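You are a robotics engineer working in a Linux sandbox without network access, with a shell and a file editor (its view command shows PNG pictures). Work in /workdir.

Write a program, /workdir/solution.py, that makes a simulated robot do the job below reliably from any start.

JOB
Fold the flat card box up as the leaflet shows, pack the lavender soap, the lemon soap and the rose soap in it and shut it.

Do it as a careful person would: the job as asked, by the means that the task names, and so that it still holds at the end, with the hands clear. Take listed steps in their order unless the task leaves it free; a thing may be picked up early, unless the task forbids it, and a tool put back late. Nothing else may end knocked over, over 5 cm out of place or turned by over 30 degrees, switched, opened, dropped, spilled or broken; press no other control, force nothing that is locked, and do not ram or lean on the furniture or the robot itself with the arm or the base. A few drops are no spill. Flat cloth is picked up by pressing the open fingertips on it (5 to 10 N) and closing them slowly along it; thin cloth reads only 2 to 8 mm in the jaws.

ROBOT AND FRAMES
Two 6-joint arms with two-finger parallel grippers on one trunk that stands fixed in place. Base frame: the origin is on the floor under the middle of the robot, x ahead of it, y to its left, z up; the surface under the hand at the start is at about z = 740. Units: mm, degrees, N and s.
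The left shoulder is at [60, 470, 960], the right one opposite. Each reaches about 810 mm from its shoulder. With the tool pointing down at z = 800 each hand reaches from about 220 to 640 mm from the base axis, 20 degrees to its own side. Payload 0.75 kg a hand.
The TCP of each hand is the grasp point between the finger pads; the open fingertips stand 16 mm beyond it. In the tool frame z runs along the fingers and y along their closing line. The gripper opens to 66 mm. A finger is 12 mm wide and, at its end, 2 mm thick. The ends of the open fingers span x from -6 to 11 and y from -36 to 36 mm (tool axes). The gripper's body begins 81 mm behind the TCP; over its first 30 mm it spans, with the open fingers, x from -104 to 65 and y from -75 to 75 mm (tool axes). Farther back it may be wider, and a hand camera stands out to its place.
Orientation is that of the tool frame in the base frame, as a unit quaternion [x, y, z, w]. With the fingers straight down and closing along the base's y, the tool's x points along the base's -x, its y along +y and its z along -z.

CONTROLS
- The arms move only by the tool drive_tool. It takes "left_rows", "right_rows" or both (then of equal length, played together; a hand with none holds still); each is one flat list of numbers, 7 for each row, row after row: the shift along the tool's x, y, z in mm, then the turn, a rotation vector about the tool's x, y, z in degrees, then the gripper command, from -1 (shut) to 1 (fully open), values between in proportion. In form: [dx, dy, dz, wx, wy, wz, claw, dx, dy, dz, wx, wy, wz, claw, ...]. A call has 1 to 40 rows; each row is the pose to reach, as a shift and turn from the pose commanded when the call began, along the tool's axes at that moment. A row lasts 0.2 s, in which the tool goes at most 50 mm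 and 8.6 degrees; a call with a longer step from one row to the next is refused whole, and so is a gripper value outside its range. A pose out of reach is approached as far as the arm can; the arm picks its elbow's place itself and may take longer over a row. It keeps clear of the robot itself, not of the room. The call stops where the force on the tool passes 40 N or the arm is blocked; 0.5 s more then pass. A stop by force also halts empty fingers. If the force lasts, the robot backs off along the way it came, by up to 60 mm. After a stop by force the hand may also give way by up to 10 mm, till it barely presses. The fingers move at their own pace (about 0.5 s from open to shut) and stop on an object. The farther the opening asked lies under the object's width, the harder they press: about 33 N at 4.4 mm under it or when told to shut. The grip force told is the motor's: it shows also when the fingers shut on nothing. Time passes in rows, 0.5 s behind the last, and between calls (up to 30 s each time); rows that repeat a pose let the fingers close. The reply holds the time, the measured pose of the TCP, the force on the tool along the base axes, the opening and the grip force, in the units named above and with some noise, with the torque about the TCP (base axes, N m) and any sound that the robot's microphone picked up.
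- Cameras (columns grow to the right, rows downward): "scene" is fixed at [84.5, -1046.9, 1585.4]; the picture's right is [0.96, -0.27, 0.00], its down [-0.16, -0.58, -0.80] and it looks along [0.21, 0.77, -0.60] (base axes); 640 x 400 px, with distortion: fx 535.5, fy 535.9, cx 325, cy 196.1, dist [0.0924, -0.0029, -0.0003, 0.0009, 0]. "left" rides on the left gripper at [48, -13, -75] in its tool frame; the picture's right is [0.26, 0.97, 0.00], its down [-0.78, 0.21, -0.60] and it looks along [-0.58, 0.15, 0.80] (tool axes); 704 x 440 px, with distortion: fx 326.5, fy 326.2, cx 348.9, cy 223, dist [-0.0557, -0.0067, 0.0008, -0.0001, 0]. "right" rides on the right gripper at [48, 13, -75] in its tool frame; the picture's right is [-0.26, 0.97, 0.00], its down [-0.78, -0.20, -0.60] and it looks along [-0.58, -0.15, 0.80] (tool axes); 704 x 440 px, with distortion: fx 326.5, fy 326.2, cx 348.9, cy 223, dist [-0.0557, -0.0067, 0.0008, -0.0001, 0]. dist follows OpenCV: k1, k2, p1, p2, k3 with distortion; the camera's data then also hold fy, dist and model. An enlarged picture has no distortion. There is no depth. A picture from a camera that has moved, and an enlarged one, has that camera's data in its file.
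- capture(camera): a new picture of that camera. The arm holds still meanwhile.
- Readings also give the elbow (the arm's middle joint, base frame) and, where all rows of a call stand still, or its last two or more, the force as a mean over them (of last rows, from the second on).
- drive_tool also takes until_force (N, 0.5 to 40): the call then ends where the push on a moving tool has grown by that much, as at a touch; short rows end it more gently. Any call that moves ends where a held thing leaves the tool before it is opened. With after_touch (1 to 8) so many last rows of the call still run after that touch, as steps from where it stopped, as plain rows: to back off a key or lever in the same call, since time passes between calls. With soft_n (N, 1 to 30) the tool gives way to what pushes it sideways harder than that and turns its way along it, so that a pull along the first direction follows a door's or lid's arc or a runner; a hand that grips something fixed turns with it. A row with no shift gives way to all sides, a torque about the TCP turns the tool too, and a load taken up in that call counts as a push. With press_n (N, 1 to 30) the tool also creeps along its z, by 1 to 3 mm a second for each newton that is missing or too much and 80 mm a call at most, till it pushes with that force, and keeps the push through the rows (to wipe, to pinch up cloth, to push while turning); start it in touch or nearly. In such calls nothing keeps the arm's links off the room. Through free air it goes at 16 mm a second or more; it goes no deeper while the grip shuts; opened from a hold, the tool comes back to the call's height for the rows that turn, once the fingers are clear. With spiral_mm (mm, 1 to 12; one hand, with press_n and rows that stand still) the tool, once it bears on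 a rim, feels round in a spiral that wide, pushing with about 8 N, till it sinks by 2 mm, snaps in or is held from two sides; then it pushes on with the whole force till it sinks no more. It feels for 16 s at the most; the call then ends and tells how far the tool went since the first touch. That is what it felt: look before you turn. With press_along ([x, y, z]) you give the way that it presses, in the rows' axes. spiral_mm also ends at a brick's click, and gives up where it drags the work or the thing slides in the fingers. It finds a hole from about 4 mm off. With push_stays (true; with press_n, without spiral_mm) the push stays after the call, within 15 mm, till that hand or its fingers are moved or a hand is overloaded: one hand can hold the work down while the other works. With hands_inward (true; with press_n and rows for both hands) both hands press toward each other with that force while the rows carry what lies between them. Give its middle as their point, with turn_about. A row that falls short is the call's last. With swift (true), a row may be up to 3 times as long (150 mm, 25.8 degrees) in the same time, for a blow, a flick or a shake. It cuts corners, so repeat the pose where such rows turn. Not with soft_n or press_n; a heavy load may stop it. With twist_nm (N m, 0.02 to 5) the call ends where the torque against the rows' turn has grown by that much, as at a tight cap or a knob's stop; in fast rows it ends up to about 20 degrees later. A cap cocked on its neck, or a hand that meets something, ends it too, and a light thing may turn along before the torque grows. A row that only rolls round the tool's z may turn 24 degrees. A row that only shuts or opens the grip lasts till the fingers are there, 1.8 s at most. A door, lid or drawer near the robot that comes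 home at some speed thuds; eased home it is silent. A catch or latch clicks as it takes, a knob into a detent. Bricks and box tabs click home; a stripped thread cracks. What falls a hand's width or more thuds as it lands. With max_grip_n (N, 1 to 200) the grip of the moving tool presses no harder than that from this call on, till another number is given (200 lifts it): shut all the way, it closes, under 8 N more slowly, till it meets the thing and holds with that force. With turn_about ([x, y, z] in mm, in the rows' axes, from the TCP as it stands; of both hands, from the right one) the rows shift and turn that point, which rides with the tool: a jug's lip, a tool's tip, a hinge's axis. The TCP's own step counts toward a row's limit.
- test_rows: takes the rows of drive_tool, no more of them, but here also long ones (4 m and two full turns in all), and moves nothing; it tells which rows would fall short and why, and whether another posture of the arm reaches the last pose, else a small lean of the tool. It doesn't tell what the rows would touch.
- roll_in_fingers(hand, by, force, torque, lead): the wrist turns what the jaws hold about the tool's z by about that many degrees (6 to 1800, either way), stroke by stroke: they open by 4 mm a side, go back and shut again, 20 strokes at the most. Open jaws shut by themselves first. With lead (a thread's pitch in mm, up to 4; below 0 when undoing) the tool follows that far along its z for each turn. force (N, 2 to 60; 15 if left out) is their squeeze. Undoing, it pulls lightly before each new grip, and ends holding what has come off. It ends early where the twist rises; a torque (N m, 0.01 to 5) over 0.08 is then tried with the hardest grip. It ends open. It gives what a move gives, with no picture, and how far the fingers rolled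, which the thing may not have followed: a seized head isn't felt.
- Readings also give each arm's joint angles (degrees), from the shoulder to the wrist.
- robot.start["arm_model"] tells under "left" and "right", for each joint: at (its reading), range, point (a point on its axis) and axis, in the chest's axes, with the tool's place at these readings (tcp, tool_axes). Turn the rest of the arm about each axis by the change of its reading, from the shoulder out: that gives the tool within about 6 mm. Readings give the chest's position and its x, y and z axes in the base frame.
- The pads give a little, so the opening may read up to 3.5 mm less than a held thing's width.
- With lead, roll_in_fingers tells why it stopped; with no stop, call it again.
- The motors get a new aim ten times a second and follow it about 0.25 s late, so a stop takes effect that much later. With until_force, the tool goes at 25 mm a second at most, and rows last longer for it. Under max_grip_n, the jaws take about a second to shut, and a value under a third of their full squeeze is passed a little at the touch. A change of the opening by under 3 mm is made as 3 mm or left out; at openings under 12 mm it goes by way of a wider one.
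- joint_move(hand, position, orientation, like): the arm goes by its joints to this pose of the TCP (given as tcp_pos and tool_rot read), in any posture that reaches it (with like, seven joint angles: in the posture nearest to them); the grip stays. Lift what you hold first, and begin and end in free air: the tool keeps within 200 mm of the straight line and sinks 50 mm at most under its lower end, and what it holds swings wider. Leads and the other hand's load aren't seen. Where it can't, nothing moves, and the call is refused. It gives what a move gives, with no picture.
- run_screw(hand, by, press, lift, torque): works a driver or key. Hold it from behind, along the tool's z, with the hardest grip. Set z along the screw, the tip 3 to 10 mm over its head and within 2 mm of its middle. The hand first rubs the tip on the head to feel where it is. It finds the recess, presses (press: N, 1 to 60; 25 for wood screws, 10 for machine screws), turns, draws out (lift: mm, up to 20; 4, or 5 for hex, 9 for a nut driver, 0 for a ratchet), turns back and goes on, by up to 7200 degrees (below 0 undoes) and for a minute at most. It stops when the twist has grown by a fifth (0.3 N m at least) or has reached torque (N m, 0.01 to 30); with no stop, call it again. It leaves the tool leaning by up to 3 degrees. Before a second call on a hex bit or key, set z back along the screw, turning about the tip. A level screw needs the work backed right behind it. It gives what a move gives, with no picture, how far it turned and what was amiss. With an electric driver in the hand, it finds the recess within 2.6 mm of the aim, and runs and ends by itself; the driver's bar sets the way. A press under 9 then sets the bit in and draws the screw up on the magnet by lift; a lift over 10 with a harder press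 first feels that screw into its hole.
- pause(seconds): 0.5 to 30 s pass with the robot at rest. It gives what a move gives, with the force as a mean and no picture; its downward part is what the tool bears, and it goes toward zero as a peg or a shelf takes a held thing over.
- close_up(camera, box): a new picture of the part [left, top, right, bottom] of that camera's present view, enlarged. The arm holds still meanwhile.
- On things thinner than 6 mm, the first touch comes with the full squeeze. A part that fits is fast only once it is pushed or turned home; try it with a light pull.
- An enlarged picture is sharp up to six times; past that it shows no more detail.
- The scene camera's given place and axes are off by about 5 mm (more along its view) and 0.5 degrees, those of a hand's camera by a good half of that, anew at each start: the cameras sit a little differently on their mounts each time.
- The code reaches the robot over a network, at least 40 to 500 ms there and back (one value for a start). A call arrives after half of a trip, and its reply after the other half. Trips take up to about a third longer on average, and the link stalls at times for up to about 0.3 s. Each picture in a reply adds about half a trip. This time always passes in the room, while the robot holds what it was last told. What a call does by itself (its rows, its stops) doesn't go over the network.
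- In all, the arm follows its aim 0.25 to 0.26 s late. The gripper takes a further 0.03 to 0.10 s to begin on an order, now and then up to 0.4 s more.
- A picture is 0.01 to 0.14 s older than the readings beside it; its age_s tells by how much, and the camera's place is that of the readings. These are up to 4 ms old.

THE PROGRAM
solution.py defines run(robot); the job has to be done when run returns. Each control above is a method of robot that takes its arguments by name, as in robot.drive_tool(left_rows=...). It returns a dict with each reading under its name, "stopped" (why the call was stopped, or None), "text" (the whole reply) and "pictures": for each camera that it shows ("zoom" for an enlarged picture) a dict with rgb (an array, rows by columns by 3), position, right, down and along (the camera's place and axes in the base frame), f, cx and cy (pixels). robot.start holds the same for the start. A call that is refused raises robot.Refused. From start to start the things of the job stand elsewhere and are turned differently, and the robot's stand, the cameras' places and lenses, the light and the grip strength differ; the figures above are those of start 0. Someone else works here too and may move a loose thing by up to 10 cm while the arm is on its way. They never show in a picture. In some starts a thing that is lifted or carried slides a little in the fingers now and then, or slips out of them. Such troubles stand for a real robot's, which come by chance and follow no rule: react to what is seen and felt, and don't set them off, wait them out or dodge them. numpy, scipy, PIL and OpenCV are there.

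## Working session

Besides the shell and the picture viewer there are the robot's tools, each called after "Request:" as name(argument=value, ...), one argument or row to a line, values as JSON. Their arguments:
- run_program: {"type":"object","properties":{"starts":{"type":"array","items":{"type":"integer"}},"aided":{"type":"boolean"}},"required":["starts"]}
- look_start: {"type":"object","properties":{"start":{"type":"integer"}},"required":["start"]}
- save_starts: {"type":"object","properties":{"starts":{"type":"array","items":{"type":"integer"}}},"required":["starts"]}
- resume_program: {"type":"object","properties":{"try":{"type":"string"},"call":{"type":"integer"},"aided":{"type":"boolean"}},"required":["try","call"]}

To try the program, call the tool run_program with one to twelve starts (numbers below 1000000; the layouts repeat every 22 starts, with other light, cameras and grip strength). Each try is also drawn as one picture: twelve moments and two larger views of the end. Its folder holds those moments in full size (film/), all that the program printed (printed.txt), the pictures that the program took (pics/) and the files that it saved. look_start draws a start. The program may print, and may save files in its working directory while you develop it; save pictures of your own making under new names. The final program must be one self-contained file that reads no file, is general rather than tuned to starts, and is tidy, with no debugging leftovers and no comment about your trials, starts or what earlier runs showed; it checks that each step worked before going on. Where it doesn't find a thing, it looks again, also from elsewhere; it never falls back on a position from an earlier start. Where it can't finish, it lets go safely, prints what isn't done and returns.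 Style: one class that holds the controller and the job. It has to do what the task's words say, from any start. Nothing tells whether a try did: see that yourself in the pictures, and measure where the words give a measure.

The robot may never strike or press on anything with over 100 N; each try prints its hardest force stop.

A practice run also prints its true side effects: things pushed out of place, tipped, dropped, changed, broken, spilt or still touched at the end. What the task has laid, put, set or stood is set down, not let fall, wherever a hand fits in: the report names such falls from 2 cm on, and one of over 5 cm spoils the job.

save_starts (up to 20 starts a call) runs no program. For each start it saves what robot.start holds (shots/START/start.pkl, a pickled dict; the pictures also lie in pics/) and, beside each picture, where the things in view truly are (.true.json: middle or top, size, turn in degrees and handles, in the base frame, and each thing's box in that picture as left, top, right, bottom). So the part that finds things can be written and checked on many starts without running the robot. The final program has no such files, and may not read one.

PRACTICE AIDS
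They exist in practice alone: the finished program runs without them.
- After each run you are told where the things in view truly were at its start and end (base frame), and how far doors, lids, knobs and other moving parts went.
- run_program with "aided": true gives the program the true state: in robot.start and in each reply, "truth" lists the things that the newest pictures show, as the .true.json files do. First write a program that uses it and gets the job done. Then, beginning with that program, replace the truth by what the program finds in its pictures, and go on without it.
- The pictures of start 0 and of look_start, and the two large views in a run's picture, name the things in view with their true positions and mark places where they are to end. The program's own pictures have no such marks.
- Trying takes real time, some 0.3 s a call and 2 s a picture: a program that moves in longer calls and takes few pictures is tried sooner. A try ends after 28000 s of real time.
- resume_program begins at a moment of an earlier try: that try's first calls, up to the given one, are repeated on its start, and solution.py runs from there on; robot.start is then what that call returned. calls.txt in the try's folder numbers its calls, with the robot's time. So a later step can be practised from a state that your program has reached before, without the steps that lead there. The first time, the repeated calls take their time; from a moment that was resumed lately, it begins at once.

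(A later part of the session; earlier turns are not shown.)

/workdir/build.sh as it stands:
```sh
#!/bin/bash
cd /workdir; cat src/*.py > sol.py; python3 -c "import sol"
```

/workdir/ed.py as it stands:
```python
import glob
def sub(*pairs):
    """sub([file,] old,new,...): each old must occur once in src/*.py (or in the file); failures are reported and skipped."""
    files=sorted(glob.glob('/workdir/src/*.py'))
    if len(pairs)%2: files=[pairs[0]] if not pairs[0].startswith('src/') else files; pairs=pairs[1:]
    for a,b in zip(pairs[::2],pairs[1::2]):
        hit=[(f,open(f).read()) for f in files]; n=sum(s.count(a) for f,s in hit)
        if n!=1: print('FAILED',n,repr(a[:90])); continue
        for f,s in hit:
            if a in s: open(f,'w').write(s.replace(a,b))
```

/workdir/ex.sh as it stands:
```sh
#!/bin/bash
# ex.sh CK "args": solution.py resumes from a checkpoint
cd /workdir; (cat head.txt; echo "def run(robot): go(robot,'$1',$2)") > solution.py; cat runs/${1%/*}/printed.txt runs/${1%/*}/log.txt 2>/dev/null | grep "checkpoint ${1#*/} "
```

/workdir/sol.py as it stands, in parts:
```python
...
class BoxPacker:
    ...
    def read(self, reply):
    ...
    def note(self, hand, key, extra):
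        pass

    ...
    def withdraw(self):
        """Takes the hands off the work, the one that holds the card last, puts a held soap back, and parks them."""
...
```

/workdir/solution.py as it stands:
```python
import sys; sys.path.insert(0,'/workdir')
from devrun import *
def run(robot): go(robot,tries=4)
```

```bash
cd /workdir && cat > /tmp/e2.py <<'EOF'
from ed import sub
sub(
"""            except (Trouble, self.robot.Refused) as trouble:
                print(f'Trouble: {trouble}')""",
"""            except (Trouble, self.robot.Refused, *EMPTY_SEARCH) as trouble:
                print(f'Trouble: {trouble}')""",
"""        with suppress(Trouble, self.robot.Refused):
            self.withdraw()
        print(""","""        with suppress(Trouble, self.robot.Refused, *EMPTY_SEARCH):
            self.withdraw()
        print(""",
'''class Jam(Trouble):
    """A panel does not follow the hand that folds it."""
''','''class Jam(Trouble):
    """A panel does not follow the hand that folds it."""


EMPTY_SEARCH = ValueError, IndexError       # what numpy raises where no pose or no pixel is left to choose from
''')
EOF
python3 /tmp/e2.py; cat > final.sh <<'EOF'
#!/bin/bash
cd /workdir; ./build.sh
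python3 - <<'PY'
import re
s=open('sol.py').read()
s=re.sub(r"    def note\(self, hand, key, extra\):\n        pass\n\n","",s)
s=re.sub(r"    def note_fit\(self, fits\):\n        pass\n\n","",s)
s=re.sub(r" *self\.note(_fit)?\(.*\)\n","",s)
assert 'note' not in s
s=re.sub(r"\n{4,}","\n\n\n",s)
open('solution.py','w').write(s)
PY
python3 -c "import solution" && wc -l solution.py && awk 'length>120{print FNR": "$0}' solution.py
EOF
chmod +x final.sh; ./final.sh; grep -n "truth\|open(\|pickle\|print(" solution.py; sed -n 236,256p solution.py
```

```text
1824 solution.py
618:    def footprint(self, box, eye=1e6 * UP):
634:            depth = distance_map(~self.footprint(shift(*MAP[tuple(middle)]) @ rz(turn), eye))
736:        return points[self.lookup(distance_map(~self.footprint(self.box)), points) < 6][::5]
809:        free, white = self.footprint(self.box), np.zeros(MAP.shape[:2], bool)
837:        self.tall = distance_map((distance_map(self.footprint(self.box)) > 90) & (MAP[..., 0] > PLATE_FRONT + 100))
1799:                print(f'Trouble: {trouble}')
1820:        print('Not done: ' + '; '.join(step[0] for step in steps) if steps else 'The box is folded, packed and shut.')

class NoPath(Trouble):
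    """A hand cannot get to where it is wanted."""


class Jam(Trouble):
    """A panel does not follow the hand that folds it."""


EMPTY_SEARCH = ValueError, IndexError       # what numpy raises where no pose or no pixel is left to choose from


class BoxPacker:
    """The controller of the two arms and the job."""

    def __init__(self, robot):
        self.robot = robot
        self.joints = {}                                    # as read
        self.clicks = 0                                     # heard so far
        self.read(robot.start)
        self.offset = {h: np.zeros(6) for h in HANDS}       # true joint angles less those read
```

Request:
run_program(
  starts=[198,199,200,201,204,205,206,208,209,213,215,216],
)

```text
start 198: the program ran to its end; ended at 1028 s after 347 calls; force stops 0; side effects: none; picture: runs/084_start198/film.png
truly, at the start (base frame, mm): flat card box middle [330.0, -50.0, 741.0], turned -180.0 degrees; lavender soap middle [237.0, 271.0, 761.0], turned -80.0 degrees; flat card box inside top [330.0, -52.0, 743.0], turned -180.0 degrees; lemon soap middle [316.0, 281.0, 761.0], turned -85.0 degrees; rose soap middle [396.0, 290.0, 761.0], turned -79.0 degrees; flat card box left side middle [446.0, -50.0, 741.0], turned to 0.0 degrees (shut 90.0, open 0.0); flat card box front wall middle [330.0, 70.0, 741.0], turned to -0.0 degrees (shut 90.0, open 0.0); flat card box wall top middle [330.0, 98.0, 741.0], turned to -0.0 degrees (shut 90.0, open 0.0); flat card box left front ear middle [446.0, 72.0, 741.0], turned to -0.0 degrees (shut 90.0, open 0.0); flat card box right side middle [214.0, -50.0, 741.0], turned to 0.0 degrees (shut 90.0, open 0.0); flat card box back wall middle [330.0, -171.0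, 741.0], turned to -0.0 degrees (shut 90.0, open 0.0); soap board middle [316.0, 281.0, 745.0], turned -83.0 degrees; flat card box inner wall middle [330.0, 125.0, 741.0], turned to 0.0 degrees (shut 90.0, open 0.0); flat card box right front ear middle [214.0, 72.0, 741.0], turned to -0.0 degrees (shut 90.0, open 0.0); flat card box left back ear middle [445.0, -171.0, 741.0], turned to 0.0 degrees (shut 90.0, open 0.0); flat card box right back ear middle [215.0, -171.0, 741.0], turned to 0.0 degrees (shut 90.0, open 0.0)
truly, at the end (base frame, mm): flat card box middle [357.0, -23.0, 741.0], turned -170.0 degrees; lavender soap middle [328.0, -71.0, 754.0], turned 102.0 degrees; flat card box inside top [357.0, -25.0, 743.0], turned -170.0 degrees; lemon soap middle [394.0, -56.0, 754.0], turned -79.0 degrees; rose soap middle [347.0, 14.0, 754.0], turned -171.0 degrees; soap board middle [316.0, 281.0, 745.0], turned -83.0 degrees; flat card box right back ear middle [309.0, -126.0, 765.0], turned to 89.4 degrees (shut 90.0, open 0.0); flat card box back wall middle [373.0, -119.0, 766.0], turned to 87.4 degrees (shut 90.0, open 0.0)
truly, parts that move: flat card box left side turns from 90 (shut) to 0 (open) degrees: 0 at the start, 0 to 150.7 on the way, 89.2 at the end; flat card box front wall turns from 90 (shut) to 0 (open) degrees: -0 at the start, -0.1 to 90.6 on the way, 89.5 at the end; flat card box wall top turns from 90 (shut) to 0 (open) degrees: -0 at the start, -0 to 97.9 on the way, 81.7 at the end; flat card box left front ear turns from 90 (shut) to 0 (open) degrees: -0 at the start, -42.9 to 151.5 on the way, 89.6 at the end; flat card box right side turns from 90 (shut) to 0 (open) degrees: 0 at the start, 0 to 157.1 on the way, 90.2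 at the end; flat card box back wall turns from 90 (shut) to 0 (open) degrees: -0 at the start, -0.6 to 90.5 on the way, 87.4 at the end; flat card box inner wall turns from 90 (shut) to 0 (open) degrees: 0 at the start, 0 to 109.9 on the way, 97.3 at the end; flat card box right front ear turns from 90 (shut) to 0 (open) degrees: -0 at the start, -61.4 to 152.9 on the way, 89.6 at the end
The box is folded, packed and shut.

start 199: the program ran to its end; ended at 1090 s after 364 calls; force stops 0; side effects: none; picture: runs/084_start199/film.png
truly, at the start (base frame, mm): flat card box middle [339.0, -127.0, 741.0], turned 135.0 degrees; lavender soap middle [496.0, 158.0, 761.0], turned -131.0 degrees; flat card box inside top [338.0, -129.0, 743.0], turned 135.0 degrees; lemon soap middle [553.0, 102.0, 761.0], turned -136.0 degrees; rose soap middle [610.0, 46.0, 761.0], turned -130.0 degrees; flat card box left side middle [421.0, -209.0, 741.0], turned to 0.0 degrees (shut 90.0, open 0.0); flat card box left back ear middle [336.0, -294.0, 741.0], turned to 0.0 degrees (shut 90.0, open 0.0); flat card box back wall middle [254.0, -213.0, 741.0], turned to -0.0 degrees (shut 90.0, open 0.0); flat card box right front ear middle [344.0, 41.0, 741.0], turned to -0.0 degrees (shut 90.0, open 0.0); flat card box left front ear middle [507.0, -123.0, 741.0], turned to -0.0 degrees (shut 90.0, open 0.0); flat card box front wall middle [425.0, -42.0, 741.0], turned to -0.0 degrees (shut 90.0, open 0.0); flat card box right side middle [257.0, -46.0, 741.0], turned to 0.0 degrees (shut 90.0, open 0.0); flat card box wall top middle [444.0, -23.0, 741.0], turned to -0.0 degrees (shut 90.0, open 0.0); flat card box right back ear middle [173.0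, -131.0, 741.0], turned to 0.0 degrees (shut 90.0, open 0.0); flat card box left lid wing middle [245.0, -372.0, 741.0], turned to 0.0 degrees (shut 90.0, open 0.0); flat card box lid middle [172.0, -295.0, 741.0], turned to 0.0 degrees (shut 90.0, open 0.0)
truly, at the end (base frame, mm): flat card box middle [358.0, -39.0, 741.0], turned -168.0 degrees; lavender soap middle [398.0, -78.0, 754.0], turned -78.0 degrees; flat card box inside top [359.0, -40.0, 743.0], turned -168.0 degrees; lemon soap middle [331.0, -84.0, 754.0], turned 103.0 degrees; rose soap middle [347.0, 0.0, 754.0], turned -168.0 degrees; card box leaflet middle [556.0, -477.0, 873.0], turned -126.0 degrees; flat card box right back ear middle [316.0, -144.0, 765.0], turned to 89.5 degrees (shut 90.0, open 0.0); flat card box back wall middle [379.0, -134.0, 766.0], turned to 87.4 degrees (shut 90.0, open 0.0)
truly, parts that move: flat card box left side turns from 90 (shut) to 0 (open) degrees: 0 at the start, 0 to 157.4 on the way, 90.2 at the end; flat card box left back ear turns from 90 (shut) to 0 (open) degrees: 0 at the start, -67.2 to 152.4 on the way, 89.4 at the end; flat card box back wall turns from 90 (shut) to 0 (open) degrees: -0 at the start, -0.3 to 90.5 on the way, 87.4 at the end; flat card box right front ear turns from 90 (shut) to 0 (open) degrees: -0 at the start, -66.4 to 151.9 on the way, 89.6 at the end; flat card box left front ear turns from 90 (shut) to 0 (open) degrees: -0 at the start, -67.3 to 149.1 on the way, 89.6 at the end; flat card box front wall turns from 90 (shut) to 0 (open) degrees: -0 at the start, -1.7 to 90.6 on the way, 89.5 at the end; flat card box right side turns from 90 (shut) to 0 (open) degrees: 0 at the start, 0 to 157.1 on the way, 91.2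 at the end; flat card box wall top turns from 90 (shut) to 0 (open) degrees: -0 at the start, -0.7 to 98.2 on the way, 82.3 at the end
The box is folded, packed and shut.

start 200: the program ran to its end; ended at 991 s after 312 calls; force stops 0; side effects: none; picture: runs/084_start200/film.png
truly, at the start (base frame, mm): flat card box middle [339.0, -127.0, 741.0], turned 135.0 degrees; lavender soap middle [513.0, 192.0, 761.0], turned -134.0 degrees; flat card box inside top [338.0, -129.0, 743.0], turned 135.0 degrees; lemon soap middle [568.0, 134.0, 761.0], turned -139.0 degrees; rose soap middle [623.0, 76.0, 761.0], turned -133.0 degrees; flat card box back wall middle [254.0, -213.0, 741.0], turned to -0.0 degrees (shut 90.0, open 0.0); flat card box left side middle [421.0, -209.0, 741.0], turned to 0.0 degrees (shut 90.0, open 0.0); flat card box right side middle [257.0, -46.0, 741.0], turned to 0.0 degrees (shut 90.0, open 0.0); flat card box right front ear middle [344.0, 41.0, 741.0], turned to -0.0 degrees (shut 90.0, open 0.0); flat card box left back ear middle [336.0, -294.0, 741.0], turned to 0.0 degrees (shut 90.0, open 0.0); flat card box right back ear middle [173.0, -131.0, 741.0], turned to 0.0 degrees (shut 90.0, open 0.0); flat card box front wall middle [425.0, -42.0, 741.0], turned to -0.0 degrees (shut 90.0, open 0.0); flat card box wall top middle [444.0, -23.0, 741.0], turned to -0.0 degrees (shut 90.0, open 0.0); flat card box left front ear middle [507.0, -123.0, 741.0], turned to -0.0 degrees (shut 90.0, open 0.0); flat card box lid middle [172.0, -295.0, 741.0], turned to 0.0 degrees (shut 90.0, open 0.0); flat card box inner wall middle [463.0, -4.0, 741.0], turned to 0.0 degrees (shut 90.0, open 0.0)
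truly, at the end (base frame, mm): flat card box middle [388.0, -57.0, 741.0], turned -178.0 degrees; lavender soap middle [513.0, 192.0, 761.0], turned -134.0 degrees; flat card box inside top [388.0, -59.0, 743.0], turned -178.0 degrees; lemon soap middle [351.0, -100.0, 754.0], turned 91.0 degrees; rose soap middle [623.0, 76.0, 761.0], turned -133.0 degrees; flat card box lid flap middle [396.0, -360.0, 857.0], turned to 77.7 degrees (shut 90.0, open 0.0); flat card box right lid wing middle [307.0, -278.0, 818.0], turned to 90.9 degrees (shut 90.0, open 0.0); flat card box lid middle [394.0, -281.0, 800.0], turned to -1.0 degrees (shut 90.0, open 0.0); flat card box left lid wing middle [480.0, -274.0, 818.0], turned to 92.3 degrees (shut 90.0, open 0.0); flat card box back wall middle [391.0, -176.0, 752.0], turned to 25.4 degrees (shut 90.0, open 0.0); flat card box right back ear middle [326.0, -153.0, 765.0], turned to 87.7 degrees (shut 90.0, open 0.0); card box leaflet middle [689.0, -433.0, 873.0], turned -134.0 degrees; flat card box left back ear middle [455.0, -149.0, 765.0], turned to 89.2 degrees (shut 90.0, open 0.0)
truly, parts that move: flat card box back wall turns from 90 (shut) to 0 (open) degrees: -0 at the start, -0.8 to 36.6 on the way, 25.4 at the end; flat card box left side turns from 90 (shut) to 0 (open) degrees: 0 at the start, 0 to 154.8 on the way, 90.1 at the end; flat card box right side turns from 90 (shut) to 0 (open) degrees: 0 at the start, 0 to 156.6 on the way, 91.2 at the end; flat card box right front ear turns from 90 (shut) to 0 (open) degrees: -0 at the start, -62.8 to 153.4 on the way, 89.6 at the end; flat card box left back ear turns from 90 (shut) to 0 (open) degrees: 0 at the start, -58.6 to 152.8 on the way, 89.2 at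 the end; flat card box right back ear turns from 90 (shut) to 0 (open) degrees: 0 at the start, -64.8 to 150.3 on the way, 87.7 at the end; flat card box front wall turns from 90 (shut) to 0 (open) degrees: -0 at the start, -4.6 to 90.6 on the way, 89.5 at the end; flat card box wall top turns from 90 (shut) to 0 (open) degrees: -0 at the start, -0.5 to 98.1 on the way, 81.1 at the end
Trouble: there is no place for the box where the hands can work on it
Trouble: there is no place for the box where the hands can work on it
Trouble: there is no place for the box where the hands can work on it
Trouble: there is no place for the box where the hands can work on it
Trouble: there is no place for the box where the hands can work on it
Trouble: there is no place for the box where the hands can work on it
Not done: pack the soaps; shut the lid

start 201: the program ran to its end; ended at 981 s after 344 calls; force stops 0; side effects: none; picture: runs/084_start201/film.png
truly, at the start (base frame, mm): flat card box middle [330.0, 0.0, 741.0], turned -180.0 degrees; lavender soap middle [235.0, 309.0, 761.0], turned -81.0 degrees; flat card box inside top [330.0, -2.0, 743.0], turned -180.0 degrees; lemon soap middle [315.0, 317.0, 761.0], turned -86.0 degrees; rose soap middle [394.0, 325.0, 761.0], turned -80.0 degrees; flat card box right side middle [214.0, 0.0, 741.0], turned to 0.0 degrees (shut 90.0, open 0.0); flat card box front wall middle [330.0, 120.0, 741.0], turned to -0.0 degrees (shut 90.0, open 0.0); flat card box right front ear middle [214.0, 122.0, 741.0], turned to -0.0 degrees (shut 90.0, open 0.0); flat card box wall top middle [330.0, 148.0, 741.0], turned to -0.0 degrees (shut 90.0, open 0.0); flat card box back wall middle [330.0, -121.0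, 741.0], turned to -0.0 degrees (shut 90.0, open 0.0); flat card box right back ear middle [215.0, -121.0, 741.0], turned to 0.0 degrees (shut 90.0, open 0.0); flat card box inner wall middle [330.0, 175.0, 741.0], turned to 0.0 degrees (shut 90.0, open 0.0); flat card box left side middle [446.0, 0.0, 741.0], turned to 0.0 degrees (shut 90.0, open 0.0); flat card box left front ear middle [446.0, 122.0, 741.0], turned to -0.0 degrees (shut 90.0, open 0.0); flat card box left back ear middle [445.0, -121.0, 741.0], turned to 0.0 degrees (shut 90.0, open 0.0); soap board middle [315.0, 317.0, 745.0], turned -84.0 degrees
truly, at the end (base frame, mm): flat card box middle [349.0, -26.0, 741.0], turned -179.0 degrees; lavender soap middle [312.0, -70.0, 754.0], turned 92.0 degrees; flat card box inside top [349.0, -28.0, 743.0], turned -179.0 degrees; lemon soap middle [381.0, -67.0, 754.0], turned -88.0 degrees; rose soap middle [344.0, 12.0, 754.0], turned -177.0 degrees; soap board middle [315.0, 317.0, 745.0], turned -84.0 degrees; flat card box back wall middle [350.0, -124.0, 766.0], turned to 87.4 degrees (shut 90.0, open 0.0); flat card box right back ear middle [286.0, -121.0, 765.0], turned to 89.4 degrees (shut 90.0, open 0.0); flat card box left back ear middle [415.0, -119.0, 766.0], turned to 89.5 degrees (shut 90.0, open 0.0)
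truly, parts that move: flat card box right side turns from 90 (shut) to 0 (open) degrees: 0 at the start, 0 to 156.6 on the way, 89.9 at the end; flat card box front wall turns from 90 (shut) to 0 (open) degrees: -0 at the start, -0.8 to 91.1 on the way, 89.5 at the end; flat card box right front ear turns from 90 (shut) to 0 (open) degrees: -0 at the start, -65.1 to 153.2 on the way, 89.6 at the end; flat card box wall top turns from 90 (shut) to 0 (open) degrees: -0 at the start, -0.6 to 98.2 on the way, 80.8 at the end; flat card box back wall turns from 90 (shut) to 0 (open) degrees: -0 at the start, -0.9 to 90.5 on the way, 87.4 at the end; flat card box right back ear turns from 90 (shut) to 0 (open) degrees: 0 at the start, -61 to 152.8 on the way, 89.4 at the end; flat card box inner wall turns from 90 (shut) to 0 (open) degrees: 0 at the start, 0 to 109.8 on the way, 98.2 at the end; flat card box left side turns from 90 (shut) to 0 (open) degrees: 0 at the start, 0 to 146.7 on the way, 89.2 at the end
The box is folded, packed and shut.

start 204: the program ran to its end; ended at 1018 s after 371 calls; force stops 0; side effects: none; picture: runs/084_start204/film.png
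truly, at the start (base frame, mm): flat card box middle [268.0, -198.0, 741.0], turned 135.0 degrees; lavender soap middle [416.0, 95.0, 761.0], turned -129.0 degrees; lemon soap middle [475.0, 41.0, 761.0], turned -134.0 degrees; rose soap middle [534.0, -13.0, 761.0], turned -128.0 degrees; flat card box right front ear middle [273.0, -30.0, 741.0], turned to -0.0 degrees (shut 90.0, open 0.0); soap board middle [475.0, 41.0, 745.0], turned -132.0 degrees; flat card box inner wall middle [392.0, -74.0, 741.0], turned to 0.0 degrees (shut 90.0, open 0.0); flat card box wall top middle [373.0, -93.0, 741.0], turned to -0.0 degrees (shut 90.0, open 0.0); flat card box left side middle [350.0, -280.0, 741.0], turned to 0.0 degrees (shut 90.0, open 0.0); card box leaflet middle [631.0, -501.0, 873.0], turned -139.0 degrees; flat card box front wall middle [354.0, -113.0, 741.0], turned to -0.0 degrees (shut 90.0, open 0.0); flat card box left front ear middle [437.0, -193.0, 741.0], turned to -0.0 degrees (shut 90.0, open 0.0); flat card box left back ear middle [265.0, -365.0, 741.0], turned to 0.0 degrees (shut 90.0, open 0.0); flat card box right side middle [187.0, -116.0, 741.0], turned to 0.0 degrees (shut 90.0, open 0.0); flat card box back wall middle [183.0, -284.0, 741.0], turned to -0.0 degrees (shut 90.0, open 0.0); flat card box left lid wing middle [174.0, -442.0, 741.0], turned to 0.0 degrees (shut 90.0, open 0.0)
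truly, at the end (base frame, mm): flat card box middle [338.0, -106.0, 741.0], turned -167.0 degrees; lavender soap middle [311.0, -168.0, 754.0], turned -78.0 degrees; flat card box inside top [339.0, -108.0, 743.0], turned -167.0 degrees; lemon soap middle [381.0, -137.0, 754.0], turned -77.0 degrees; rose soap middle [328.0, -68.0, 754.0], turned -167.0 degrees; card box leaflet middle [631.0, -501.0, 873.0], turned -139.0 degrees; flat card box right back ear middle [296.0, -212.0, 766.0], turned to 89.4 degrees (shut 90.0, open 0.0); flat card box back wall middle [360.0, -202.0, 766.0], turned to 87.5 degrees (shut 90.0, open 0.0); flat card box left back ear middle [421.0, -183.0, 765.0], turned to 89.5 degrees (shut 90.0, open 0.0); flat card box lid middle [340.0, -113.0, 788.0], turned to 93.5 degrees (shut 90.0, open 0.0); flat card box right side middle [249.0, -127.0, 766.0], turned to 89.4 degrees (shut 90.0, open 0.0)
truly, parts that move: flat card box right front ear turns from 90 (shut) to 0 (open) degrees: -0 at the start, -57.6 to 148.2 on the way, 89.6 at the end; flat card box inner wall turns from 90 (shut) to 0 (open) degrees: 0 at the start, 0 to 110 on the way, 97.5 at the end; flat card box wall top turns from 90 (shut) to 0 (open) degrees: -0 at the start, -0.7 to 98.8 on the way, 81.5 at the end; flat card box left side turns from 90 (shut) to 0 (open) degrees: 0 at the start, 0 to 158.8 on the way, 91.2 at the end; flat card box front wall turns from 90 (shut) to 0 (open) degrees: -0 at the start, -3.7 to 90.6 on the way, 89.5 at the end; flat card box left front ear turns from 90 (shut) to 0 (open) degrees: -0 at the start, -71.9 to 151.6 on the way, 89.6 at the end; flat card box left back ear turns from 90 (shut) to 0 (open) degrees: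 0 at the start, -71.8 to 152.6 on the way, 89.5 at the end; flat card box right side turns from 90 (shut) to 0 (open) degrees: 0 at the start, 0 to 154.4 on the way, 89.4 at the end
The box is folded, packed and shut.

start 205: the program ran to its end; ended at 1108 s after 365 calls; force stops 0; side effects: none; picture: runs/084_start205/film.png
truly, at the start (base frame, mm): flat card box middle [269.0, -198.0, 741.0], turned 135.0 degrees; lavender soap middle [454.0, 103.0, 761.0], turned -137.0 degrees; flat card box inside top [267.0, -199.0, 743.0], turned 135.0 degrees; lemon soap middle [505.0, 42.0, 761.0], turned -142.0 degrees; rose soap middle [556.0, -20.0, 761.0], turned -136.0 degrees; flat card box front wall middle [354.0, -113.0, 741.0], turned to -0.0 degrees (shut 90.0, open 0.0); flat card box left side middle [350.0, -280.0, 741.0], turned to 0.0 degrees (shut 90.0, open 0.0); flat card box wall top middle [373.0, -93.0, 741.0], turned to -0.0 degrees (shut 90.0, open 0.0); flat card box left front ear middle [437.0, -193.0, 741.0], turned to -0.0 degrees (shut 90.0, open 0.0); flat card box inner wall middle [392.0, -74.0, 741.0], turned to 0.0 degrees (shut 90.0, open 0.0); flat card box right side middle [187.0, -116.0, 741.0], turned to 0.0 degrees (shut 90.0, open 0.0); flat card box right front ear middle [273.0, -30.0, 741.0], turned to -0.0 degrees (shut 90.0, open 0.0); flat card box back wall middle [183.0, -284.0, 741.0], turned to -0.0 degrees (shut 90.0, open 0.0); flat card box left back ear middle [265.0, -365.0, 741.0], turned to 0.0 degrees (shut 90.0, open 0.0); flat card box lid middle [102.0, -365.0, 741.0], turned to 0.0 degrees (shut 90.0, open 0.0); soap board middle [505.0, 42.0, 745.0], turned -140.0 degrees
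truly, at the end (base frame, mm): flat card box middle [338.0, -77.0, 741.0], turned -180.0 degrees; lavender soap middle [297.0, -123.0, 754.0], turned -90.0 degrees; flat card box inside top [338.0, -78.0, 743.0], turned -180.0 degrees; lemon soap middle [372.0, -112.0, 754.0], turned -90.0 degrees; rose soap middle [334.0, -31.0, 754.0], turned -180.0 degrees; card box leaflet middle [468.0, -540.0, 873.0], turned -139.0 degrees; flat card box back wall middle [338.0, -174.0, 766.0], turned to 87.3 degrees (shut 90.0, open 0.0); flat card box left back ear middle [402.0, -170.0, 765.0], turned to 89.5 degrees (shut 90.0, open 0.0); flat card box right back ear middle [274.0, -170.0, 765.0], turned to 89.4 degrees (shut 90.0, open 0.0); flat card box lid middle [338.0, -84.0, 791.0], turned to 91.8 degrees (shut 90.0, open 0.0)
truly, parts that move: flat card box front wall turns from 90 (shut) to 0 (open) degrees: -0 at the start, -4.3 to 90.6 on the way, 89.5 at the end; flat card box left side turns from 90 (shut) to 0 (open) degrees: 0 at the start, 0 to 157.9 on the way, 91.3 at the end; flat card box wall top turns from 90 (shut) to 0 (open) degrees: -0 at the start, -0.7 to 98.3 on the way, 80.3 at the end; flat card box left front ear turns from 90 (shut) to 0 (open) degrees: -0 at the start, -68.9 to 149.9 on the way, 89.6 at the end; flat card box inner wall turns from 90 (shut) to 0 (open) degrees: 0 at the start, 0 to 110 on the way, 98.7 at the end; flat card box right side turns from 90 (shut) to 0 (open) degrees: 0 at the start, 0 to 154.4 on the way, 90.2 at the end; flat card box right front ear turns from 90 (shut) to 0 (open) degrees: -0 at the start, -57.6 to 152.5 on the way, 89.6 at the end; flat card box back wall turns from 90 (shut) to 0 (open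) degrees: -0 at the start, -0.9 to 90.5 on the way, 87.3 at the end
Trouble: there is no place for the box where the hands can work on it
The box is folded, packed and shut.

start 206: the program ran to its end; ended at 1070 s after 392 calls; force stops 0; side effects: none; picture: runs/084_start206/film.png
truly, at the start (base frame, mm): flat card box middle [339.0, -127.0, 741.0], turned 135.0 degrees; lavender soap middle [520.0, 178.0, 761.0], turned -129.0 degrees; flat card box inside top [338.0, -129.0, 743.0], turned 135.0 degrees; lemon soap middle [579.0, 125.0, 761.0], turned -134.0 degrees; rose soap middle [639.0, 71.0, 761.0], turned -128.0 degrees; flat card box right front ear middle [344.0, 41.0, 741.0], turned to -0.0 degrees (shut 90.0, open 0.0); flat card box right side middle [257.0, -46.0, 741.0], turned to 0.0 degrees (shut 90.0, open 0.0); flat card box back wall middle [254.0, -213.0, 741.0], turned to -0.0 degrees (shut 90.0, open 0.0); flat card box front wall middle [425.0, -42.0, 741.0], turned to -0.0 degrees (shut 90.0, open 0.0); flat card box left side middle [421.0, -209.0, 741.0], turned to 0.0 degrees (shut 90.0, open 0.0); flat card box inner wall middle [463.0, -4.0, 741.0], turned to 0.0 degrees (shut 90.0, open 0.0); soap board middle [579.0, 125.0, 745.0], turned -132.0 degrees; flat card box wall top middle [444.0, -23.0, 741.0], turned to -0.0 degrees (shut 90.0, open 0.0); flat card box left back ear middle [336.0, -294.0, 741.0], turned to 0.0 degrees (shut 90.0, open 0.0); flat card box left front ear middle [508.0, -122.0, 741.0], turned to -0.0 degrees (shut 90.0, open 0.0); flat card box lid middle [172.0, -294.0, 741.0], turned to 0.0 degrees (shut 90.0, open 0.0)
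truly, at the end (base frame, mm): flat card box middle [366.0, -41.0, 741.0], turned 169.0 degrees; lavender soap middle [371.0, -3.0, 754.0], turned 169.0 degrees; flat card box inside top [366.0, -43.0, 743.0], turned 169.0 degrees; lemon soap middle [324.0, -77.0, 754.0], turned 79.0 degrees; rose soap middle [388.0, -91.0, 754.0], turned -100.0 degrees; card box leaflet middle [584.0, -436.0, 873.0], turned -123.0 degrees; flat card box back wall middle [348.0, -137.0, 766.0], turned to 87.4 degrees (shut 90.0, open 0.0); flat card box left back ear middle [412.0, -145.0, 766.0], turned to 89.4 degrees (shut 90.0, open 0.0); flat card box right back ear middle [285.0, -121.0, 765.0], turned to 89.4 degrees (shut 90.0, open 0.0)
truly, parts that move: flat card box right front ear turns from 90 (shut) to 0 (open) degrees: -0 at the start, -71.3 to 152.6 on the way, 89.6 at the end; flat card box right side turns from 90 (shut) to 0 (open) degrees: 0 at the start, 0 to 158.6 on the way, 90.3 at the end; flat card box back wall turns from 90 (shut) to 0 (open) degrees: -0 at the start, -0.7 to 90.5 on the way, 87.4 at the end; flat card box front wall turns from 90 (shut) to 0 (open) degrees: -0 at the start, -1.5 to 90.7 on the way, 89.5 at the end; flat card box left side turns from 90 (shut) to 0 (open) degrees: 0 at the start, 0 to 154.2 on the way, 89.8 at the end; flat card box inner wall turns from 90 (shut) to 0 (open) degrees: 0 at the start, 0 to 110.1 on the way, 98.5 at the end; flat card box wall top turns from 90 (shut) to 0 (open) degrees: -0 at the start, -0.3 to 98.4 on the way, 80.6 at the end; flat card box left back ear turns from 90 (shut) to 0 (open) degrees: 0 at the start, -56.9 to 152.7 on the way, 89.4 at the end
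Trouble: the rose soap is not to be seen
The box is folded, packed and shut.

start 208: the program ran to its end; ended at 1139 s after 369 calls; force stops 0; side effects: none; picture: runs/084_start208/film.png
truly, at the start (base frame, mm): flat card box middle [268.0, -198.0, 741.0], turned 135.0 degrees; lavender soap middle [430.0, 106.0, 761.0], turned -126.0 degrees; flat card box inside top [267.0, -199.0, 743.0], turned 135.0 degrees; lemon soap middle [492.0, 56.0, 761.0], turned -131.0 degrees; rose soap middle [555.0, 6.0, 761.0], turned -125.0 degrees; card box leaflet middle [541.0, -487.0, 873.0], turned -140.0 degrees; flat card box left side middle [350.0, -280.0, 741.0], turned to 0.0 degrees (shut 90.0, open 0.0); flat card box left front ear middle [437.0, -193.0, 741.0], turned to -0.0 degrees (shut 90.0, open 0.0); flat card box right front ear middle [273.0, -30.0, 741.0], turned to -0.0 degrees (shut 90.0, open 0.0); flat card box left back ear middle [265.0, -365.0, 741.0], turned to 0.0 degrees (shut 90.0, open 0.0); flat card box front wall middle [354.0, -113.0, 741.0], turned to -0.0 degrees (shut 90.0, open 0.0); flat card box inner wall middle [392.0, -74.0, 741.0], turned to 0.0 degrees (shut 90.0, open 0.0); flat card box wall top middle [373.0, -93.0, 741.0], turned to -0.0 degrees (shut 90.0, open 0.0); soap board middle [492.0, 56.0, 745.0], turned -129.0 degrees; flat card box right side middle [187.0, -116.0, 741.0], turned to 0.0 degrees (shut 90.0, open 0.0); flat card box back wall middle [183.0, -284.0, 741.0], turned to -0.0 degrees (shut 90.0, open 0.0)
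truly, at the end (base frame, mm): flat card box middle [350.0, -81.0, 741.0], turned -179.0 degrees; lavender soap middle [381.0, -124.0, 754.0], turned -90.0 degrees; flat card box inside top [350.0, -83.0, 743.0], turned -179.0 degrees; lemon soap middle [317.0, -121.0, 754.0], turned -86.0 degrees; rose soap middle [346.0, -43.0, 754.0], turned 1.0 degrees; card box leaflet middle [541.0, -487.0, 873.0], turned -140.0 degrees; flat card box back wall middle [352.0, -179.0, 766.0], turned to 87.4 degrees (shut 90.0, open 0.0); flat card box right back ear middle [287.0, -176.0, 765.0], turned to 89.4 degrees (shut 90.0, open 0.0); flat card box left back ear middle [416.0, -173.0, 765.0], turned to 89.4 degrees (shut 90.0, open 0.0); flat card box lid middle [350.0, -88.0, 788.0], turned to 93.3 degrees (shut 90.0, open 0.0)
truly, parts that move: flat card box left side turns from 90 (shut) to 0 (open) degrees: 0 at the start, 0 to 158.2 on the way, 90.5 at the end; flat card box left front ear turns from 90 (shut) to 0 (open) degrees: -0 at the start, -70 to 148.8 on the way, 89.6 at the end; flat card box right front ear turns from 90 (shut) to 0 (open) degrees: -0 at the start, -66.4 to 146.6 on the way, 89.6 at the end; flat card box left back ear turns from 90 (shut) to 0 (open) degrees: 0 at the start, -70 to 152.1 on the way, 89.4 at the end; flat card box front wall turns from 90 (shut) to 0 (open) degrees: -0 at the start, -1.2 to 90.6 on the way, 89.5 at the end; flat card box inner wall turns from 90 (shut) to 0 (open) degrees: 0 at the start, 0 to 110 on the way, 97.3 at the end; flat card box wall top turns from 90 (shut) to 0 (open) degrees: -0 at the start, -0.8 to 98.6 on the way, 81.8 at the end; flat card box right side turns from 90 (shut) to 0 (open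) degrees: 0 at the start, 0 to 157.1 on the way, 89.9 at the end
The box is folded, packed and shut.

start 209: the program ran to its end; ended at 1054 s after 376 calls; force stops 0; side effects: none; picture: runs/084_start209/film.png
truly, at the start (base frame, mm): flat card box middle [269.0, -198.0, 741.0], turned 135.0 degrees; lavender soap middle [443.0, 120.0, 761.0], turned -128.0 degrees; flat card box inside top [267.0, -199.0, 743.0], turned 135.0 degrees; lemon soap middle [504.0, 68.0, 761.0], turned -133.0 degrees; rose soap middle [564.0, 16.0, 761.0], turned -127.0 degrees; flat card box left side middle [350.0, -280.0, 741.0], turned to 0.0 degrees (shut 90.0, open 0.0); flat card box right front ear middle [273.0, -30.0, 741.0], turned to -0.0 degrees (shut 90.0, open 0.0); flat card box left front ear middle [437.0, -193.0, 741.0], turned to -0.0 degrees (shut 90.0, open 0.0); soap board middle [504.0, 68.0, 745.0], turned -131.0 degrees; flat card box front wall middle [354.0, -113.0, 741.0], turned to -0.0 degrees (shut 90.0, open 0.0); flat card box wall top middle [373.0, -93.0, 741.0], turned to -0.0 degrees (shut 90.0, open 0.0); flat card box inner wall middle [392.0, -74.0, 741.0], turned to 0.0 degrees (shut 90.0, open 0.0); flat card box left back ear middle [265.0, -365.0, 741.0], turned to 0.0 degrees (shut 90.0, open 0.0); flat card box back wall middle [183.0, -284.0, 741.0], turned to -0.0 degrees (shut 90.0, open 0.0); flat card box right side middle [187.0, -116.0, 741.0], turned to 0.0 degrees (shut 90.0, open 0.0); card box leaflet middle [589.0, -416.0, 873.0], turned -126.0 degrees
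truly, at the end (base frame, mm): flat card box middle [346.0, -80.0, 741.0], turned -178.0 degrees; lavender soap middle [310.0, -127.0, 754.0], turned -87.0 degrees; flat card box inside top [347.0, -82.0, 743.0], turned -178.0 degrees; lemon soap middle [380.0, -128.0, 754.0], turned -90.0 degrees; rose soap middle [344.0, -42.0, 754.0], turned -178.0 degrees; card box leaflet middle [589.0, -416.0, 873.0], turned -126.0 degrees; flat card box back wall middle [351.0, -178.0, 766.0], turned to 87.4 degrees (shut 90.0, open 0.0); flat card box right back ear middle [286.0, -176.0, 765.0], turned to 89.4 degrees (shut 90.0, open 0.0); flat card box left back ear middle [414.0, -171.0, 765.0], turned to 89.5 degrees (shut 90.0, open 0.0); flat card box lid middle [347.0, -87.0, 788.0], turned to 93.4 degrees (shut 90.0, open 0.0)
truly, parts that move: flat card box left side turns from 90 (shut) to 0 (open) degrees: 0 at the start, 0 to 158.4 on the way, 91.2 at the end; flat card box right front ear turns from 90 (shut) to 0 (open) degrees: -0 at the start, -56.5 to 147.5 on the way, 89.6 at the end; flat card box left front ear turns from 90 (shut) to 0 (open) degrees: -0 at the start, -70.4 to 152.1 on the way, 89.6 at the end; flat card box front wall turns from 90 (shut) to 0 (open) degrees: -0 at the start, -3.7 to 90.7 on the way, 89.5 at the end; flat card box wall top turns from 90 (shut) to 0 (open) degrees: -0 at the start, -0.4 to 98.9 on the way, 80.7 at the end; flat card box inner wall turns from 90 (shut) to 0 (open) degrees: 0 at the start, 0 to 110.3 on the way, 98.4 at the end; flat card box left back ear turns from 90 (shut) to 0 (open) degrees: 0 at the start, -70.4 to 153.1 on the way, 89.5 at the end; flat card box back wall turns from 90 (shut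) to 0 (open) degrees: -0 at the start, -1.3 to 90.5 on the way, 87.4 at the end
The box is folded, packed and shut.

start 213: the program ran to its end; ended at 1071 s after 385 calls; force stops 0; side effects: none; picture: runs/084_start213/film.png
truly, at the start (base frame, mm): flat card box middle [269.0, -198.0, 741.0], turned 135.0 degrees; lavender soap middle [436.0, 122.0, 761.0], turned -138.0 degrees; flat card box inside top [267.0, -199.0, 743.0], turned 135.0 degrees; lemon soap middle [486.0, 60.0, 761.0], turned -143.0 degrees; rose soap middle [536.0, -2.0, 761.0], turned -137.0 degrees; flat card box left side middle [350.0, -280.0, 741.0], turned to 0.0 degrees (shut 90.0, open 0.0); flat card box left front ear middle [437.0, -193.0, 741.0], turned to -0.0 degrees (shut 90.0, open 0.0); flat card box front wall middle [354.0, -113.0, 741.0], turned to -0.0 degrees (shut 90.0, open 0.0); flat card box wall top middle [373.0, -93.0, 741.0], turned to -0.0 degrees (shut 90.0, open 0.0); flat card box inner wall middle [392.0, -74.0, 741.0], turned to 0.0 degrees (shut 90.0, open 0.0); flat card box left back ear middle [265.0, -365.0, 741.0], turned to 0.0 degrees (shut 90.0, open 0.0); soap board middle [486.0, 60.0, 745.0], turned -141.0 degrees; flat card box right front ear middle [273.0, -30.0, 741.0], turned to -0.0 degrees (shut 90.0, open 0.0); flat card box back wall middle [183.0, -284.0, 741.0], turned to -0.0 degrees (shut 90.0, open 0.0); flat card box right side middle [187.0, -116.0, 741.0], turned to 0.0 degrees (shut 90.0, open 0.0); flat card box left lid wing middle [174.0, -442.0, 741.0], turned to 0.0 degrees (shut 90.0, open 0.0)
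truly, at the end (base frame, mm): flat card box middle [343.0, -92.0, 741.0], turned -177.0 degrees; lavender soap middle [307.0, -134.0, 754.0], turned -87.0 degrees; flat card box inside top [344.0, -94.0, 743.0], turned -177.0 degrees; lemon soap middle [379.0, -135.0, 754.0], turned 93.0 degrees; rose soap middle [341.0, -49.0, 754.0], turned -176.0 degrees; card box leaflet middle [545.0, -518.0, 873.0], turned -126.0 degrees; flat card box back wall middle [348.0, -190.0, 766.0], turned to 87.4 degrees (shut 90.0, open 0.0); flat card box right back ear middle [284.0, -189.0, 766.0], turned to 89.4 degrees (shut 90.0, open 0.0); flat card box left back ear middle [413.0, -182.0, 766.0], turned to 89.4 degrees (shut 90.0, open 0.0); flat card box lid middle [344.0, -99.0, 789.0], turned to 92.7 degrees (shut 90.0, open 0.0)
truly, parts that move: flat card box left side turns from 90 (shut) to 0 (open) degrees: 0 at the start, 0 to 156.4 on the way, 89.8 at the end; flat card box left front ear turns from 90 (shut) to 0 (open) degrees: -0 at the start, -58.8 to 147.7 on the way, 89.6 at the end; flat card box front wall turns from 90 (shut) to 0 (open) degrees: -0 at the start, -0.6 to 90.6 on the way, 89.5 at the end; flat card box wall top turns from 90 (shut) to 0 (open) degrees: -0 at the start, -0.6 to 98.1 on the way, 81.4 at the end; flat card box inner wall turns from 90 (shut) to 0 (open) degrees: 0 at the start, 0 to 109.7 on the way, 97.6 at the end; flat card box left back ear turns from 90 (shut) to 0 (open) degrees: 0 at the start, -64.1 to 153.1 on the way, 89.4 at the end; flat card box right front ear turns from 90 (shut) to 0 (open) degrees: -0 at the start, -73.9 to 146.6 on the way, 89.6 at the end; flat card box back wall turns from 90 (shut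) to 0 (open) degrees: -0 at the start, -0.8 to 90.5 on the way, 87.4 at the end
Trouble: the side- has come to only 15 degrees
The box is folded, packed and shut.

start 215: the program ran to its end; ended at 1103 s after 368 calls; force stops 0; side effects: none; picture: runs/084_start215/film.png
truly, at the start (base frame, mm): flat card box middle [268.0, -198.0, 741.0], turned 135.0 degrees; lavender soap middle [432.0, 108.0, 761.0], turned -126.0 degrees; flat card box inside top [267.0, -199.0, 743.0], turned 135.0 degrees; lemon soap middle [494.0, 57.0, 761.0], turned -131.0 degrees; rose soap middle [556.0, 7.0, 761.0], turned -125.0 degrees; flat card box left side middle [350.0, -280.0, 741.0], turned to 0.0 degrees (shut 90.0, open 0.0); flat card box left front ear middle [437.0, -193.0, 741.0], turned to -0.0 degrees (shut 90.0, open 0.0); flat card box right front ear middle [273.0, -30.0, 741.0], turned to -0.0 degrees (shut 90.0, open 0.0); flat card box front wall middle [354.0, -113.0, 741.0], turned to -0.0 degrees (shut 90.0, open 0.0); flat card box wall top middle [373.0, -93.0, 741.0], turned to -0.0 degrees (shut 90.0, open 0.0); flat card box inner wall middle [392.0, -74.0, 741.0], turned to 0.0 degrees (shut 90.0, open 0.0); flat card box left back ear middle [265.0, -365.0, 741.0], turned to 0.0 degrees (shut 90.0, open 0.0); flat card box back wall middle [183.0, -284.0, 741.0], turned to -0.0 degrees (shut 90.0, open 0.0); flat card box right side middle [187.0, -116.0, 741.0], turned to 0.0 degrees (shut 90.0, open 0.0); soap board middle [494.0, 57.0, 745.0], turned -129.0 degrees; card box leaflet middle [504.0, -558.0, 873.0], turned -123.0 degrees
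truly, at the end (base frame, mm): flat card box middle [342.0, -75.0, 741.0], turned 179.0 degrees; lavender soap middle [373.0, -116.0, 754.0], turned -90.0 degrees; flat card box inside top [342.0, -77.0, 743.0], turned 179.0 degrees; lemon soap middle [307.0, -116.0, 754.0], turned -91.0 degrees; rose soap middle [340.0, -33.0, 754.0], turned -1.0 degrees; card box leaflet middle [504.0, -558.0, 873.0], turned -123.0 degrees; flat card box back wall middle [340.0, -173.0, 766.0], turned to 87.4 degrees (shut 90.0, open 0.0); flat card box left back ear middle [404.0, -170.0, 765.0], turned to 89.5 degrees (shut 90.0, open 0.0); flat card box right back ear middle [276.0, -168.0, 765.0], turned to 89.5 degrees (shut 90.0, open 0.0); flat card box lid middle [341.0, -82.0, 789.0], turned to 93.2 degrees (shut 90.0, open 0.0)
truly, parts that move: flat card box left side turns from 90 (shut) to 0 (open) degrees: 0 at the start, 0 to 157.1 on the way, 91.3 at the end; flat card box left front ear turns from 90 (shut) to 0 (open) degrees: -0 at the start, -60.1 to 150.8 on the way, 89.6 at the end; flat card box right front ear turns from 90 (shut) to 0 (open) degrees: -0 at the start, -62.6 to 151.6 on the way, 89.6 at the end; flat card box front wall turns from 90 (shut) to 0 (open) degrees: -0 at the start, -1.9 to 90.7 on the way, 89.5 at the end; flat card box wall top turns from 90 (shut) to 0 (open) degrees: -0 at the start, -0.7 to 99.2 on the way, 82.2 at the end; flat card box inner wall turns from 90 (shut) to 0 (open) degrees: 0 at the start, 0 to 110.2 on the way, 96.9 at the end; flat card box left back ear turns from 90 (shut) to 0 (open) degrees: 0 at the start, -66.5 to 151.7 on the way, 89.5 at the end; flat card box back wall turns from 90 (shut) to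 0 (open) degrees: -0 at the start, -1.2 to 90.5 on the way, 87.4 at the end
The box is folded, packed and shut.

start 216: the program ran to its end; ended at 950 s after 344 calls; force stops 0; side effects: none; picture: runs/084_start216/film.png
truly, at the start (base frame, mm): flat card box middle [339.0, -127.0, 741.0], turned 135.0 degrees; lavender soap middle [510.0, 181.0, 761.0], turned -140.0 degrees; flat card box inside top [338.0, -129.0, 743.0], turned 135.0 degrees; lemon soap middle [558.0, 117.0, 761.0], turned -145.0 degrees; rose soap middle [605.0, 53.0, 761.0], turned -139.0 degrees; flat card box right side middle [257.0, -46.0, 741.0], turned to 0.0 degrees (shut 90.0, open 0.0); flat card box back wall middle [254.0, -213.0, 741.0], turned to -0.0 degrees (shut 90.0, open 0.0); flat card box right front ear middle [344.0, 41.0, 741.0], turned to -0.0 degrees (shut 90.0, open 0.0); flat card box left side middle [421.0, -209.0, 741.0], turned to 0.0 degrees (shut 90.0, open 0.0); flat card box front wall middle [425.0, -42.0, 741.0], turned to -0.0 degrees (shut 90.0, open 0.0); flat card box wall top middle [444.0, -23.0, 741.0], turned to -0.0 degrees (shut 90.0, open 0.0); flat card box right back ear middle [173.0, -131.0, 741.0], turned to 0.0 degrees (shut 90.0, open 0.0); flat card box left back ear middle [336.0, -294.0, 741.0], turned to 0.0 degrees (shut 90.0, open 0.0); soap board middle [558.0, 117.0, 745.0], turned -143.0 degrees; flat card box left front ear middle [507.0, -123.0, 741.0], turned to -0.0 degrees (shut 90.0, open 0.0); flat card box inner wall middle [463.0, -4.0, 741.0], turned to 0.0 degrees (shut 90.0, open 0.0)
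truly, at the end (base frame, mm): flat card box middle [351.0, -60.0, 741.0], turned -177.0 degrees; lavender soap middle [314.0, -108.0, 754.0], turned -87.0 degrees; flat card box inside top [351.0, -62.0, 743.0], turned -177.0 degrees; lemon soap middle [387.0, -106.0, 754.0], turned 94.0 degrees; rose soap middle [343.0, -20.0, 754.0], turned -177.0 degrees; card box leaflet middle [590.0, -489.0, 873.0], turned -123.0 degrees; flat card box back wall middle [357.0, -157.0, 766.0], turned to 87.4 degrees (shut 90.0, open 0.0); flat card box right back ear middle [292.0, -157.0, 765.0], turned to 89.4 degrees (shut 90.0, open 0.0); flat card box left back ear middle [421.0, -150.0, 765.0], turned to 89.4 degrees (shut 90.0, open 0.0)
truly, parts that move: flat card box right side turns from 90 (shut) to 0 (open) degrees: 0 at the start, 0 to 157.1 on the way, 90.5 at the end; flat card box back wall turns from 90 (shut) to 0 (open) degrees: -0 at the start, -0.5 to 90.5 on the way, 87.4 at the end; flat card box right front ear turns from 90 (shut) to 0 (open) degrees: -0 at the start, -62.5 to 152.6 on the way, 89.6 at the end; flat card box left side turns from 90 (shut) to 0 (open) degrees: 0 at the start, 0 to 153.3 on the way, 90.3 at the end; flat card box front wall turns from 90 (shut) to 0 (open) degrees: -0 at the start, -0.1 to 90.7 on the way, 89.5 at the end; flat card box wall top turns from 90 (shut) to 0 (open) degrees: -0 at the start, -0 to 98.4 on the way, 82.2 at the end; flat card box right back ear turns from 90 (shut) to 0 (open) degrees: 0 at the start, -66.4 to 148.9 on the way, 89.4 at the end; flat card box left back ear turns from 90 (shut) to 0 (open) degrees: 0 at the start, -53.5 to 153.4 on the way, 89.4 at the end
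The box is folded, packed and shut.
```

```bash
cd /workdir && cp solution.py sol_084.py; ls runs/084_start200 runs/084_start200/film; tail -60 runs/084_start200/calls.txt | cut -c1-150
```

```text
runs/084_start200:
calls.txt
film
film.png
pics
printed.txt
solution.py

runs/084_start200/film:
00_0s.png
01_34s.png
02_60s.png
03_107s.png
04_160s.png
05_212s.png
06_310s.png
07_394s.png
08_547s.png
09_755s.png
10_845s.png
11_991s.png
253 740.5 s drive_tool
254 740.6 s capture
255 746.6 s drive_tool
256 749.7 s drive_tool
257 755.2 s drive_tool
258 760.8 s pause
259 764.7 s drive_tool
260 769.5 s drive_tool
261 769.6 s capture
262 774.4 s drive_tool
263 779.0 s drive_tool
264 781.9 s drive_tool
265 782.0 s capture
266 802.3 s drive_tool
267 805.8 s drive_tool
268 805.9 s capture
269 809.6 s drive_tool
270 817.1 s drive_tool
271 817.2 s capture
272 821.0 s drive_tool
273 821.1 s capture
274 829.6 s drive_tool
275 829.8 s capture
276 832.2 s drive_tool
277 834.2 s drive_tool
278 836.1 s drive_tool
279 841.6 s drive_tool
280 843.2 s drive_tool
281 845.3 s drive_tool
282 847.8 s drive_tool
283 851.7 s drive_tool
284 851.8 s capture
285 859.5 s drive_tool
286 859.6 s capture
287 870.5 s drive_tool
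288 874.8 s drive_tool
289 874.9 s capture
290 879.5 s drive_tool
291 885.3 s drive_tool
292 885.5 s capture
293 901.0 s drive_tool
294 904.8 s drive_tool
295 904.9 s capture
296 909.0 s drive_tool
297 916.6 s drive_tool
298 916.8 s capture
299 930.4 s drive_tool
300 931.3 s drive_tool
301 934.1 s drive_tool
302 934.2 s capture
303 937.2 s drive_tool
304 944.5 s drive_tool
305 944.6 s capture
306 963.2 s drive_tool
307 966.7 s drive_tool
308 966.9 s capture
309 970.8 s drive_tool
310 978.3 s drive_tool
311 978.4 s capture
312 990.9 s drive_tool
```

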